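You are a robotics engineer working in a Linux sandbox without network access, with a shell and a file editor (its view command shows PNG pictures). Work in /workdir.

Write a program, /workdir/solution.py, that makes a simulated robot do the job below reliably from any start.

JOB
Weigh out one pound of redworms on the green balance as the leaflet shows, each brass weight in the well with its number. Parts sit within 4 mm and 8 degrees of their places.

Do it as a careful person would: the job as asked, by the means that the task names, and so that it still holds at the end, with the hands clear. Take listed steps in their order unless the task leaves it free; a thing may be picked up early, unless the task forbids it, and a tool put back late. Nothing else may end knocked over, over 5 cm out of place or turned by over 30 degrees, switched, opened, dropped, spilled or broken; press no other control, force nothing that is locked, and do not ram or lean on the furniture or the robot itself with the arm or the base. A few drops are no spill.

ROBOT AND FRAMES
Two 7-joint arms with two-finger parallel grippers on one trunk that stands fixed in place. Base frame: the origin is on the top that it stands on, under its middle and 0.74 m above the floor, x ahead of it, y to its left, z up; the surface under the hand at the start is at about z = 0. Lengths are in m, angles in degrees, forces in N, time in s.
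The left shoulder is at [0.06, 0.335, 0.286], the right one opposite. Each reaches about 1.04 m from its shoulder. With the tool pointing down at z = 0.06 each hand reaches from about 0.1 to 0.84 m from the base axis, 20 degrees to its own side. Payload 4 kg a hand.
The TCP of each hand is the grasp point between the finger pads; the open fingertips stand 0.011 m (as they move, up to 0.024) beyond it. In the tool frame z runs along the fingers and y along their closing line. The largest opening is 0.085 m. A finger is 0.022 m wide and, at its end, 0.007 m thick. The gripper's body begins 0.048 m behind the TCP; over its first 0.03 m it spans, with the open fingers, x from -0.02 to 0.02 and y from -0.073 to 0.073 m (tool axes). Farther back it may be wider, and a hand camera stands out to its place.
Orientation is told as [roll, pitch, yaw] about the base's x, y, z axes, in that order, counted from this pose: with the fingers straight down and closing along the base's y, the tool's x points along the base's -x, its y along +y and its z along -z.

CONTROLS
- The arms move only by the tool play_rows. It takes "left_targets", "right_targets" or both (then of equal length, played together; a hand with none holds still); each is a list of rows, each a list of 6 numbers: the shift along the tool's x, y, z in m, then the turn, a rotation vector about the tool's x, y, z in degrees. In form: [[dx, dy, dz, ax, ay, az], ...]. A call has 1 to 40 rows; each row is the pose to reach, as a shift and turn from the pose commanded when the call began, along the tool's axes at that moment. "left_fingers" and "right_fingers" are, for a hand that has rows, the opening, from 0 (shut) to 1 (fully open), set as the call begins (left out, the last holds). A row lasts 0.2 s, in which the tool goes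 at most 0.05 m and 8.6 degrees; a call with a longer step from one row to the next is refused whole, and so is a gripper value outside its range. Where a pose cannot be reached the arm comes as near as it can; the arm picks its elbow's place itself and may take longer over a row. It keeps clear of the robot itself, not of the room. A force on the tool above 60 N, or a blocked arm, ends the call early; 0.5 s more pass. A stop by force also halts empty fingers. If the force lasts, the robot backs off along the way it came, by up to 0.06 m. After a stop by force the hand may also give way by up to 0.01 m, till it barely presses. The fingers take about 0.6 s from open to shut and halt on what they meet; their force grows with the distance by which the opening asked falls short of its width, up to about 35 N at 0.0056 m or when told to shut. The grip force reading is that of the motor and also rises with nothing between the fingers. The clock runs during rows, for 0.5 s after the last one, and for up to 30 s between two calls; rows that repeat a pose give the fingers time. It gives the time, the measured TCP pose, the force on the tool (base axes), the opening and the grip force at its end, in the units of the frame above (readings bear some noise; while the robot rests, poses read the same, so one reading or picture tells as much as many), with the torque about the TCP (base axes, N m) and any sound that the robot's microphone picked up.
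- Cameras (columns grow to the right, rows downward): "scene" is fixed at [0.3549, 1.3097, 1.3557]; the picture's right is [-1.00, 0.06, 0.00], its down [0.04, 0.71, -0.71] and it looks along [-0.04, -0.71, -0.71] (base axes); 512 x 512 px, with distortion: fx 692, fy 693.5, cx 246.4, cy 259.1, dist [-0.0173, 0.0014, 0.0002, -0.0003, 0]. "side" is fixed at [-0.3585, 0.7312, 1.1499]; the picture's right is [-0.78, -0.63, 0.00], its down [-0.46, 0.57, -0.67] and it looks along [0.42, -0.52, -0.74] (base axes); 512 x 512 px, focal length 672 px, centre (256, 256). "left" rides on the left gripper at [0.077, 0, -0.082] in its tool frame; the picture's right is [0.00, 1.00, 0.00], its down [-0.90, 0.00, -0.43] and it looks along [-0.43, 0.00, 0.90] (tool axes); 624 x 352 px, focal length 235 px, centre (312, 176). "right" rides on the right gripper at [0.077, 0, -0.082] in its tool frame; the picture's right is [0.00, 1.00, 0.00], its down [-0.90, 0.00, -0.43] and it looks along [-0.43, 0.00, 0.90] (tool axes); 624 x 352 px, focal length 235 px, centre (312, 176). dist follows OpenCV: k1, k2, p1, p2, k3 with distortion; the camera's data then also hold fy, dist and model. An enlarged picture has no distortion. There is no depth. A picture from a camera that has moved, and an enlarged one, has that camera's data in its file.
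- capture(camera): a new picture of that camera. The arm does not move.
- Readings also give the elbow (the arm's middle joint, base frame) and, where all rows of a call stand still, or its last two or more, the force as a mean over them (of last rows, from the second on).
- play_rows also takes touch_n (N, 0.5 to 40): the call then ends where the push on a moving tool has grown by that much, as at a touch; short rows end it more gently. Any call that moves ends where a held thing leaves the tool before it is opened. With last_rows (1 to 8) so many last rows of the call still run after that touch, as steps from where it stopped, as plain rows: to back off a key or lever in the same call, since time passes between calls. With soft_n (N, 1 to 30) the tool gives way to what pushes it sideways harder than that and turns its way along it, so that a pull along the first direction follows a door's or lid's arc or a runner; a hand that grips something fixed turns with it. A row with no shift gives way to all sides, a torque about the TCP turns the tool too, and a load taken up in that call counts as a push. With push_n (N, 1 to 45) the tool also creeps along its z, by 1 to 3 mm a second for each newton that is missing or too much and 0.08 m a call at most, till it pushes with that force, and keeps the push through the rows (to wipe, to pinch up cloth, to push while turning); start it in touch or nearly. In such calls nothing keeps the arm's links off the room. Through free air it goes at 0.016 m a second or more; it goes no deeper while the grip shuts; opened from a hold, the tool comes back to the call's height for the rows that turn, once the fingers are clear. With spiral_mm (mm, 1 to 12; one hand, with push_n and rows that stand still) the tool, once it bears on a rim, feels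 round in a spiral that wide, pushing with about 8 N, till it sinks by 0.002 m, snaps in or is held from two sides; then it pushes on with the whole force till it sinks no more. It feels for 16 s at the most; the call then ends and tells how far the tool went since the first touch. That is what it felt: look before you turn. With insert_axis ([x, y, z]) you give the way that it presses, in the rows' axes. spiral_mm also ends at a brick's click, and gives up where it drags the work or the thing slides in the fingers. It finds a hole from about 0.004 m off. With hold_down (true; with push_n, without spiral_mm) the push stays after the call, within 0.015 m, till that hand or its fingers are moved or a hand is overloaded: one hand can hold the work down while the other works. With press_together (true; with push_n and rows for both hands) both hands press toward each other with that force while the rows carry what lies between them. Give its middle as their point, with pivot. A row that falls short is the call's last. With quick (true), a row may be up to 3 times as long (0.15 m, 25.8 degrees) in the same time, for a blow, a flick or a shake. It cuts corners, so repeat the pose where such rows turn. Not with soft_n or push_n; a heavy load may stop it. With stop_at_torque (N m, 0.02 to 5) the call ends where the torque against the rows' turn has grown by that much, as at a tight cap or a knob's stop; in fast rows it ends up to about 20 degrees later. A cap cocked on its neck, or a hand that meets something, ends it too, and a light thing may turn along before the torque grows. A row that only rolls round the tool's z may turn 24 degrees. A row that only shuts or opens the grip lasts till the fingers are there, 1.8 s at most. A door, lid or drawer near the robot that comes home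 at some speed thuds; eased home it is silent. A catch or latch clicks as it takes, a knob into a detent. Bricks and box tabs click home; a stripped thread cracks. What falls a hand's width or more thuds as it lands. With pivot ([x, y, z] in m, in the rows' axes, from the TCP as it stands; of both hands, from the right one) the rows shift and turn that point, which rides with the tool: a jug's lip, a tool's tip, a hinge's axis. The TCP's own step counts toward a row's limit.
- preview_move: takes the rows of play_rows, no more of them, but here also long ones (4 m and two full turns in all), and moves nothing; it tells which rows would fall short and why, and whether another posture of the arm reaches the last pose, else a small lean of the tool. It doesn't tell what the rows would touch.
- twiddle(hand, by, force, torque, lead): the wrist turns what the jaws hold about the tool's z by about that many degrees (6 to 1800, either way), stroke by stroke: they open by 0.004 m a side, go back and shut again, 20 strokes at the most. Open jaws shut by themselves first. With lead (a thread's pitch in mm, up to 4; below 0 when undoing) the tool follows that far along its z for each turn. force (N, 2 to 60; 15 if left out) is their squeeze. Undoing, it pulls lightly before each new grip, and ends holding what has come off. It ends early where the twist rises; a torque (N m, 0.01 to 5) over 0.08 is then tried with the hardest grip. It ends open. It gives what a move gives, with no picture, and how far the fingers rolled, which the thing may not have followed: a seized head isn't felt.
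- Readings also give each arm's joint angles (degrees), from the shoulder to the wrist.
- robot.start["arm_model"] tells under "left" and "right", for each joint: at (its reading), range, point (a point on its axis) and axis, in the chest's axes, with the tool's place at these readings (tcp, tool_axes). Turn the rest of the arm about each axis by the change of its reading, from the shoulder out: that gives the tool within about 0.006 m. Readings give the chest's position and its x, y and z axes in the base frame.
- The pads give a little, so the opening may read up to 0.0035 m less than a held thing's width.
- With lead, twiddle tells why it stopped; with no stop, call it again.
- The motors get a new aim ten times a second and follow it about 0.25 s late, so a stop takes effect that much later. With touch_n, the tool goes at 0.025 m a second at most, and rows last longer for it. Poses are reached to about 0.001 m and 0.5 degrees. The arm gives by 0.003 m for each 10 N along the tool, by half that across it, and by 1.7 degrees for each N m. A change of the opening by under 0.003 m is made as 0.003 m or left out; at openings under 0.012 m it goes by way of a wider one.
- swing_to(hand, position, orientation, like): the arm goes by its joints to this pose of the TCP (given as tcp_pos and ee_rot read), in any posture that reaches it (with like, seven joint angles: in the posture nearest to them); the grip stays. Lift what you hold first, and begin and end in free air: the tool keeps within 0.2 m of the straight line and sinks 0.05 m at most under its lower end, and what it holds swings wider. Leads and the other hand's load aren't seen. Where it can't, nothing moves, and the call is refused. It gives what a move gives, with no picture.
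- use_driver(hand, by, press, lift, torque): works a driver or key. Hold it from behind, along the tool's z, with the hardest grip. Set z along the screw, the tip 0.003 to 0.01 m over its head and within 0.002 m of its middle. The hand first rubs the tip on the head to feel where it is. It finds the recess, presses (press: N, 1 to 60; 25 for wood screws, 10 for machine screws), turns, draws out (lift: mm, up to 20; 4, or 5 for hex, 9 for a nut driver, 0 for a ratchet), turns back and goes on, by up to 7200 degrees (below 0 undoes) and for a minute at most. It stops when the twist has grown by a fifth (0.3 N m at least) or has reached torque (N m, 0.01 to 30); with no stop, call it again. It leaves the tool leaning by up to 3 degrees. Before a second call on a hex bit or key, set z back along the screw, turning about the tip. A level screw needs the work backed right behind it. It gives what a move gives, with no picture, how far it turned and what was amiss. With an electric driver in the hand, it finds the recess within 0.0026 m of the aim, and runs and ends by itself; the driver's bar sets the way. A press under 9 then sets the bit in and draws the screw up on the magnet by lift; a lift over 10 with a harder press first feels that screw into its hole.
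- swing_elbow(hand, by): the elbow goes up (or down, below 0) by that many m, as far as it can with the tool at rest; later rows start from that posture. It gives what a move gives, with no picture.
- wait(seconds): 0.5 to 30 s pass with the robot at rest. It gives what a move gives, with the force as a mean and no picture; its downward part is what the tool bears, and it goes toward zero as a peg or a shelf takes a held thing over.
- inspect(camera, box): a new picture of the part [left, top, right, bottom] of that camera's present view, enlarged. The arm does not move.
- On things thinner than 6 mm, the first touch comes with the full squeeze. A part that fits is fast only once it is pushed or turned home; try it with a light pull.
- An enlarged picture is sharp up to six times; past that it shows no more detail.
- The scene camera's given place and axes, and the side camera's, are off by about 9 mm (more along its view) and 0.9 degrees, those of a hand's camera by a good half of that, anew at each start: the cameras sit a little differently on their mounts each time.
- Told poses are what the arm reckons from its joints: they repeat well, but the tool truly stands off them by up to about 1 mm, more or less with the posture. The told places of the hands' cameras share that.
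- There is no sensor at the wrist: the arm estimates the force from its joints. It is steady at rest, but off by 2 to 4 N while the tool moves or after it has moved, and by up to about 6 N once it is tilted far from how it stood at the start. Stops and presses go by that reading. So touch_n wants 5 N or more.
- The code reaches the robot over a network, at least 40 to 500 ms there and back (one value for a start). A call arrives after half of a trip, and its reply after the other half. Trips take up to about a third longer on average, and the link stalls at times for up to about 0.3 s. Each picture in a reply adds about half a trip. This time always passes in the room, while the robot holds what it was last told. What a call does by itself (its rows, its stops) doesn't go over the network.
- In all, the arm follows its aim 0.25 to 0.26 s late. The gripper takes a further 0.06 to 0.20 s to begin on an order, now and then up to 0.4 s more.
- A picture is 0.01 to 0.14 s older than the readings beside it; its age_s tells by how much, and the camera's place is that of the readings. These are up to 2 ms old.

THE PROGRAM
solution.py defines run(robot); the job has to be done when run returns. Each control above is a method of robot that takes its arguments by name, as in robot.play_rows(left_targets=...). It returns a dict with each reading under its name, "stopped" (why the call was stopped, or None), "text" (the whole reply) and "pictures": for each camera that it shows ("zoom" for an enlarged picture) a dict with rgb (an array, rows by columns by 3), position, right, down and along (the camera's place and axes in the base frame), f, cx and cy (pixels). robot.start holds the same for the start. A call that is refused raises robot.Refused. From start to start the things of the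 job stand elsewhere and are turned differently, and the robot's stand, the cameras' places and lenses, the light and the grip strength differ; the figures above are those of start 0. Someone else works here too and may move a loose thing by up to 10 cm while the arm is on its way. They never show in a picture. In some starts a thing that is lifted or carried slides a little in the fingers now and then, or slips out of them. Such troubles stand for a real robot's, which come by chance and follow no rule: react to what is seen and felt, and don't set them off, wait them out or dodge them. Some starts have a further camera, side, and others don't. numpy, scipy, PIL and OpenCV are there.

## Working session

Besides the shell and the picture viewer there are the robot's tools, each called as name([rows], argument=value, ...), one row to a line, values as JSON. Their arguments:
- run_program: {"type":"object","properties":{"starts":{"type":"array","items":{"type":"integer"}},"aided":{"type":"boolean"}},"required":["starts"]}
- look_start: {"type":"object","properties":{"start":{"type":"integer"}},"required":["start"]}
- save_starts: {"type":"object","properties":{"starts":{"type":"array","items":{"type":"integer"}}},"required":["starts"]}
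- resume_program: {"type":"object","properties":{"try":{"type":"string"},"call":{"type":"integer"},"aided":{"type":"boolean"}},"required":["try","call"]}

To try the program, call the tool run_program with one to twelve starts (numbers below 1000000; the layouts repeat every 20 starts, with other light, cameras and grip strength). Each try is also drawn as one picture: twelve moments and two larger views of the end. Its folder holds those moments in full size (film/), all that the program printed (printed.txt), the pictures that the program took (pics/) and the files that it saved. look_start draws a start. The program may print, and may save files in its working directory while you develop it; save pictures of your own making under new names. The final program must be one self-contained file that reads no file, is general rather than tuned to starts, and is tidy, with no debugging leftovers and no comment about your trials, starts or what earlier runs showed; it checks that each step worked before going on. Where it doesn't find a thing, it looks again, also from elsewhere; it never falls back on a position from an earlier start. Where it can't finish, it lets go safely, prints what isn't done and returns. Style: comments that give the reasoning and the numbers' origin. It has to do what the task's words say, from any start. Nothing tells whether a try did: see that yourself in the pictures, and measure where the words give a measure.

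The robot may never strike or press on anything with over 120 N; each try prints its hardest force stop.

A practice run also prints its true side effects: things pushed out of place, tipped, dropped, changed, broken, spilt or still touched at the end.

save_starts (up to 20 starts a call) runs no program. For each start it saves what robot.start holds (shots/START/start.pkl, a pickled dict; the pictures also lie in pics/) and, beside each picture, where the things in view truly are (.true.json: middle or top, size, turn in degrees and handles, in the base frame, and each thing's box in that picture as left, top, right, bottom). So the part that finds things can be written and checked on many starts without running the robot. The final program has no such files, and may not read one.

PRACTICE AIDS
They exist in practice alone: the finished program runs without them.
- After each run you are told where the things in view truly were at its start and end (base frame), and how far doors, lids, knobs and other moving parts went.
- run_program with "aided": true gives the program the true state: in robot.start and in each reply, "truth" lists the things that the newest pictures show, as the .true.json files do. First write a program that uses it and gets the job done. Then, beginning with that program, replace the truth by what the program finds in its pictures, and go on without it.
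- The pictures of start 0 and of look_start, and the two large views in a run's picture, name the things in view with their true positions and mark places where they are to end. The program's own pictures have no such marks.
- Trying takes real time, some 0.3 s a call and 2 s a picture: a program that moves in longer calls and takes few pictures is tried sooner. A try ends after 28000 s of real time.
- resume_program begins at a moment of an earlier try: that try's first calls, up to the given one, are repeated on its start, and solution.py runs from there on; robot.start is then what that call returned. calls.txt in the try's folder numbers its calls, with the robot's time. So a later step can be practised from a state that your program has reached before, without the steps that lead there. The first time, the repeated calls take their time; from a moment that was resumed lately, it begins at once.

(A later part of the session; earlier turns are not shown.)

View /workdir/v/ends.png

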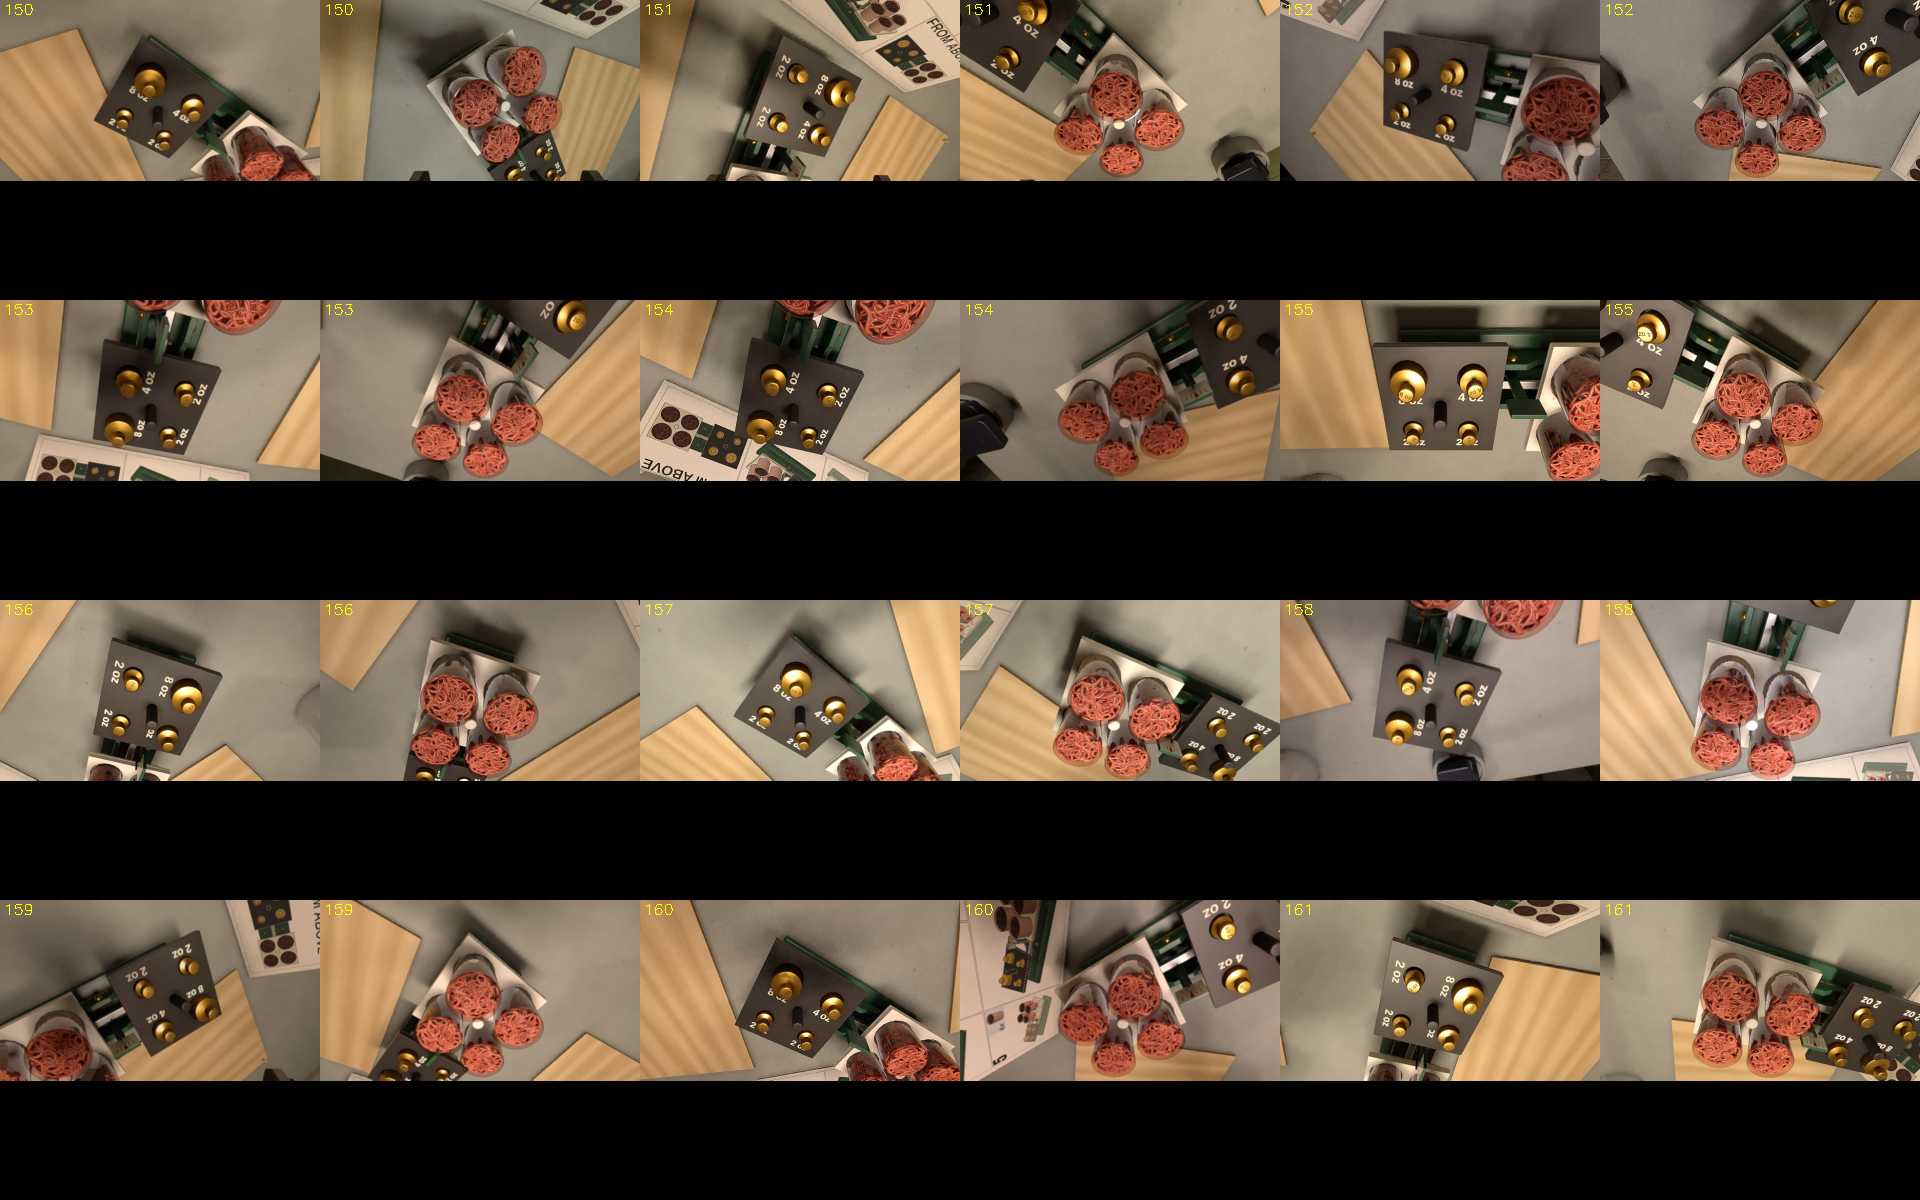

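View /workdir/runs/020_start157/film.png

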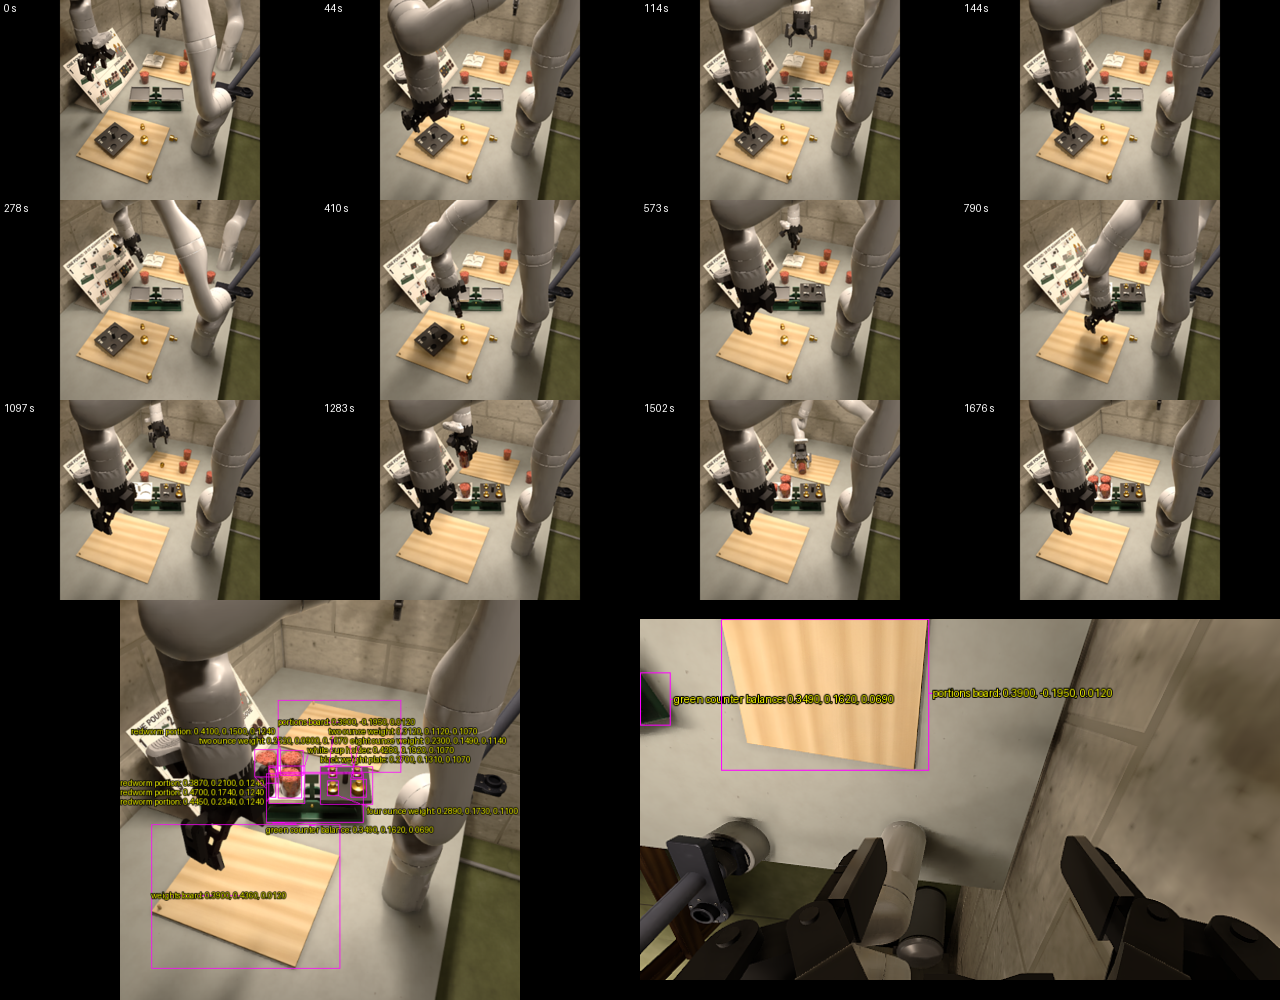

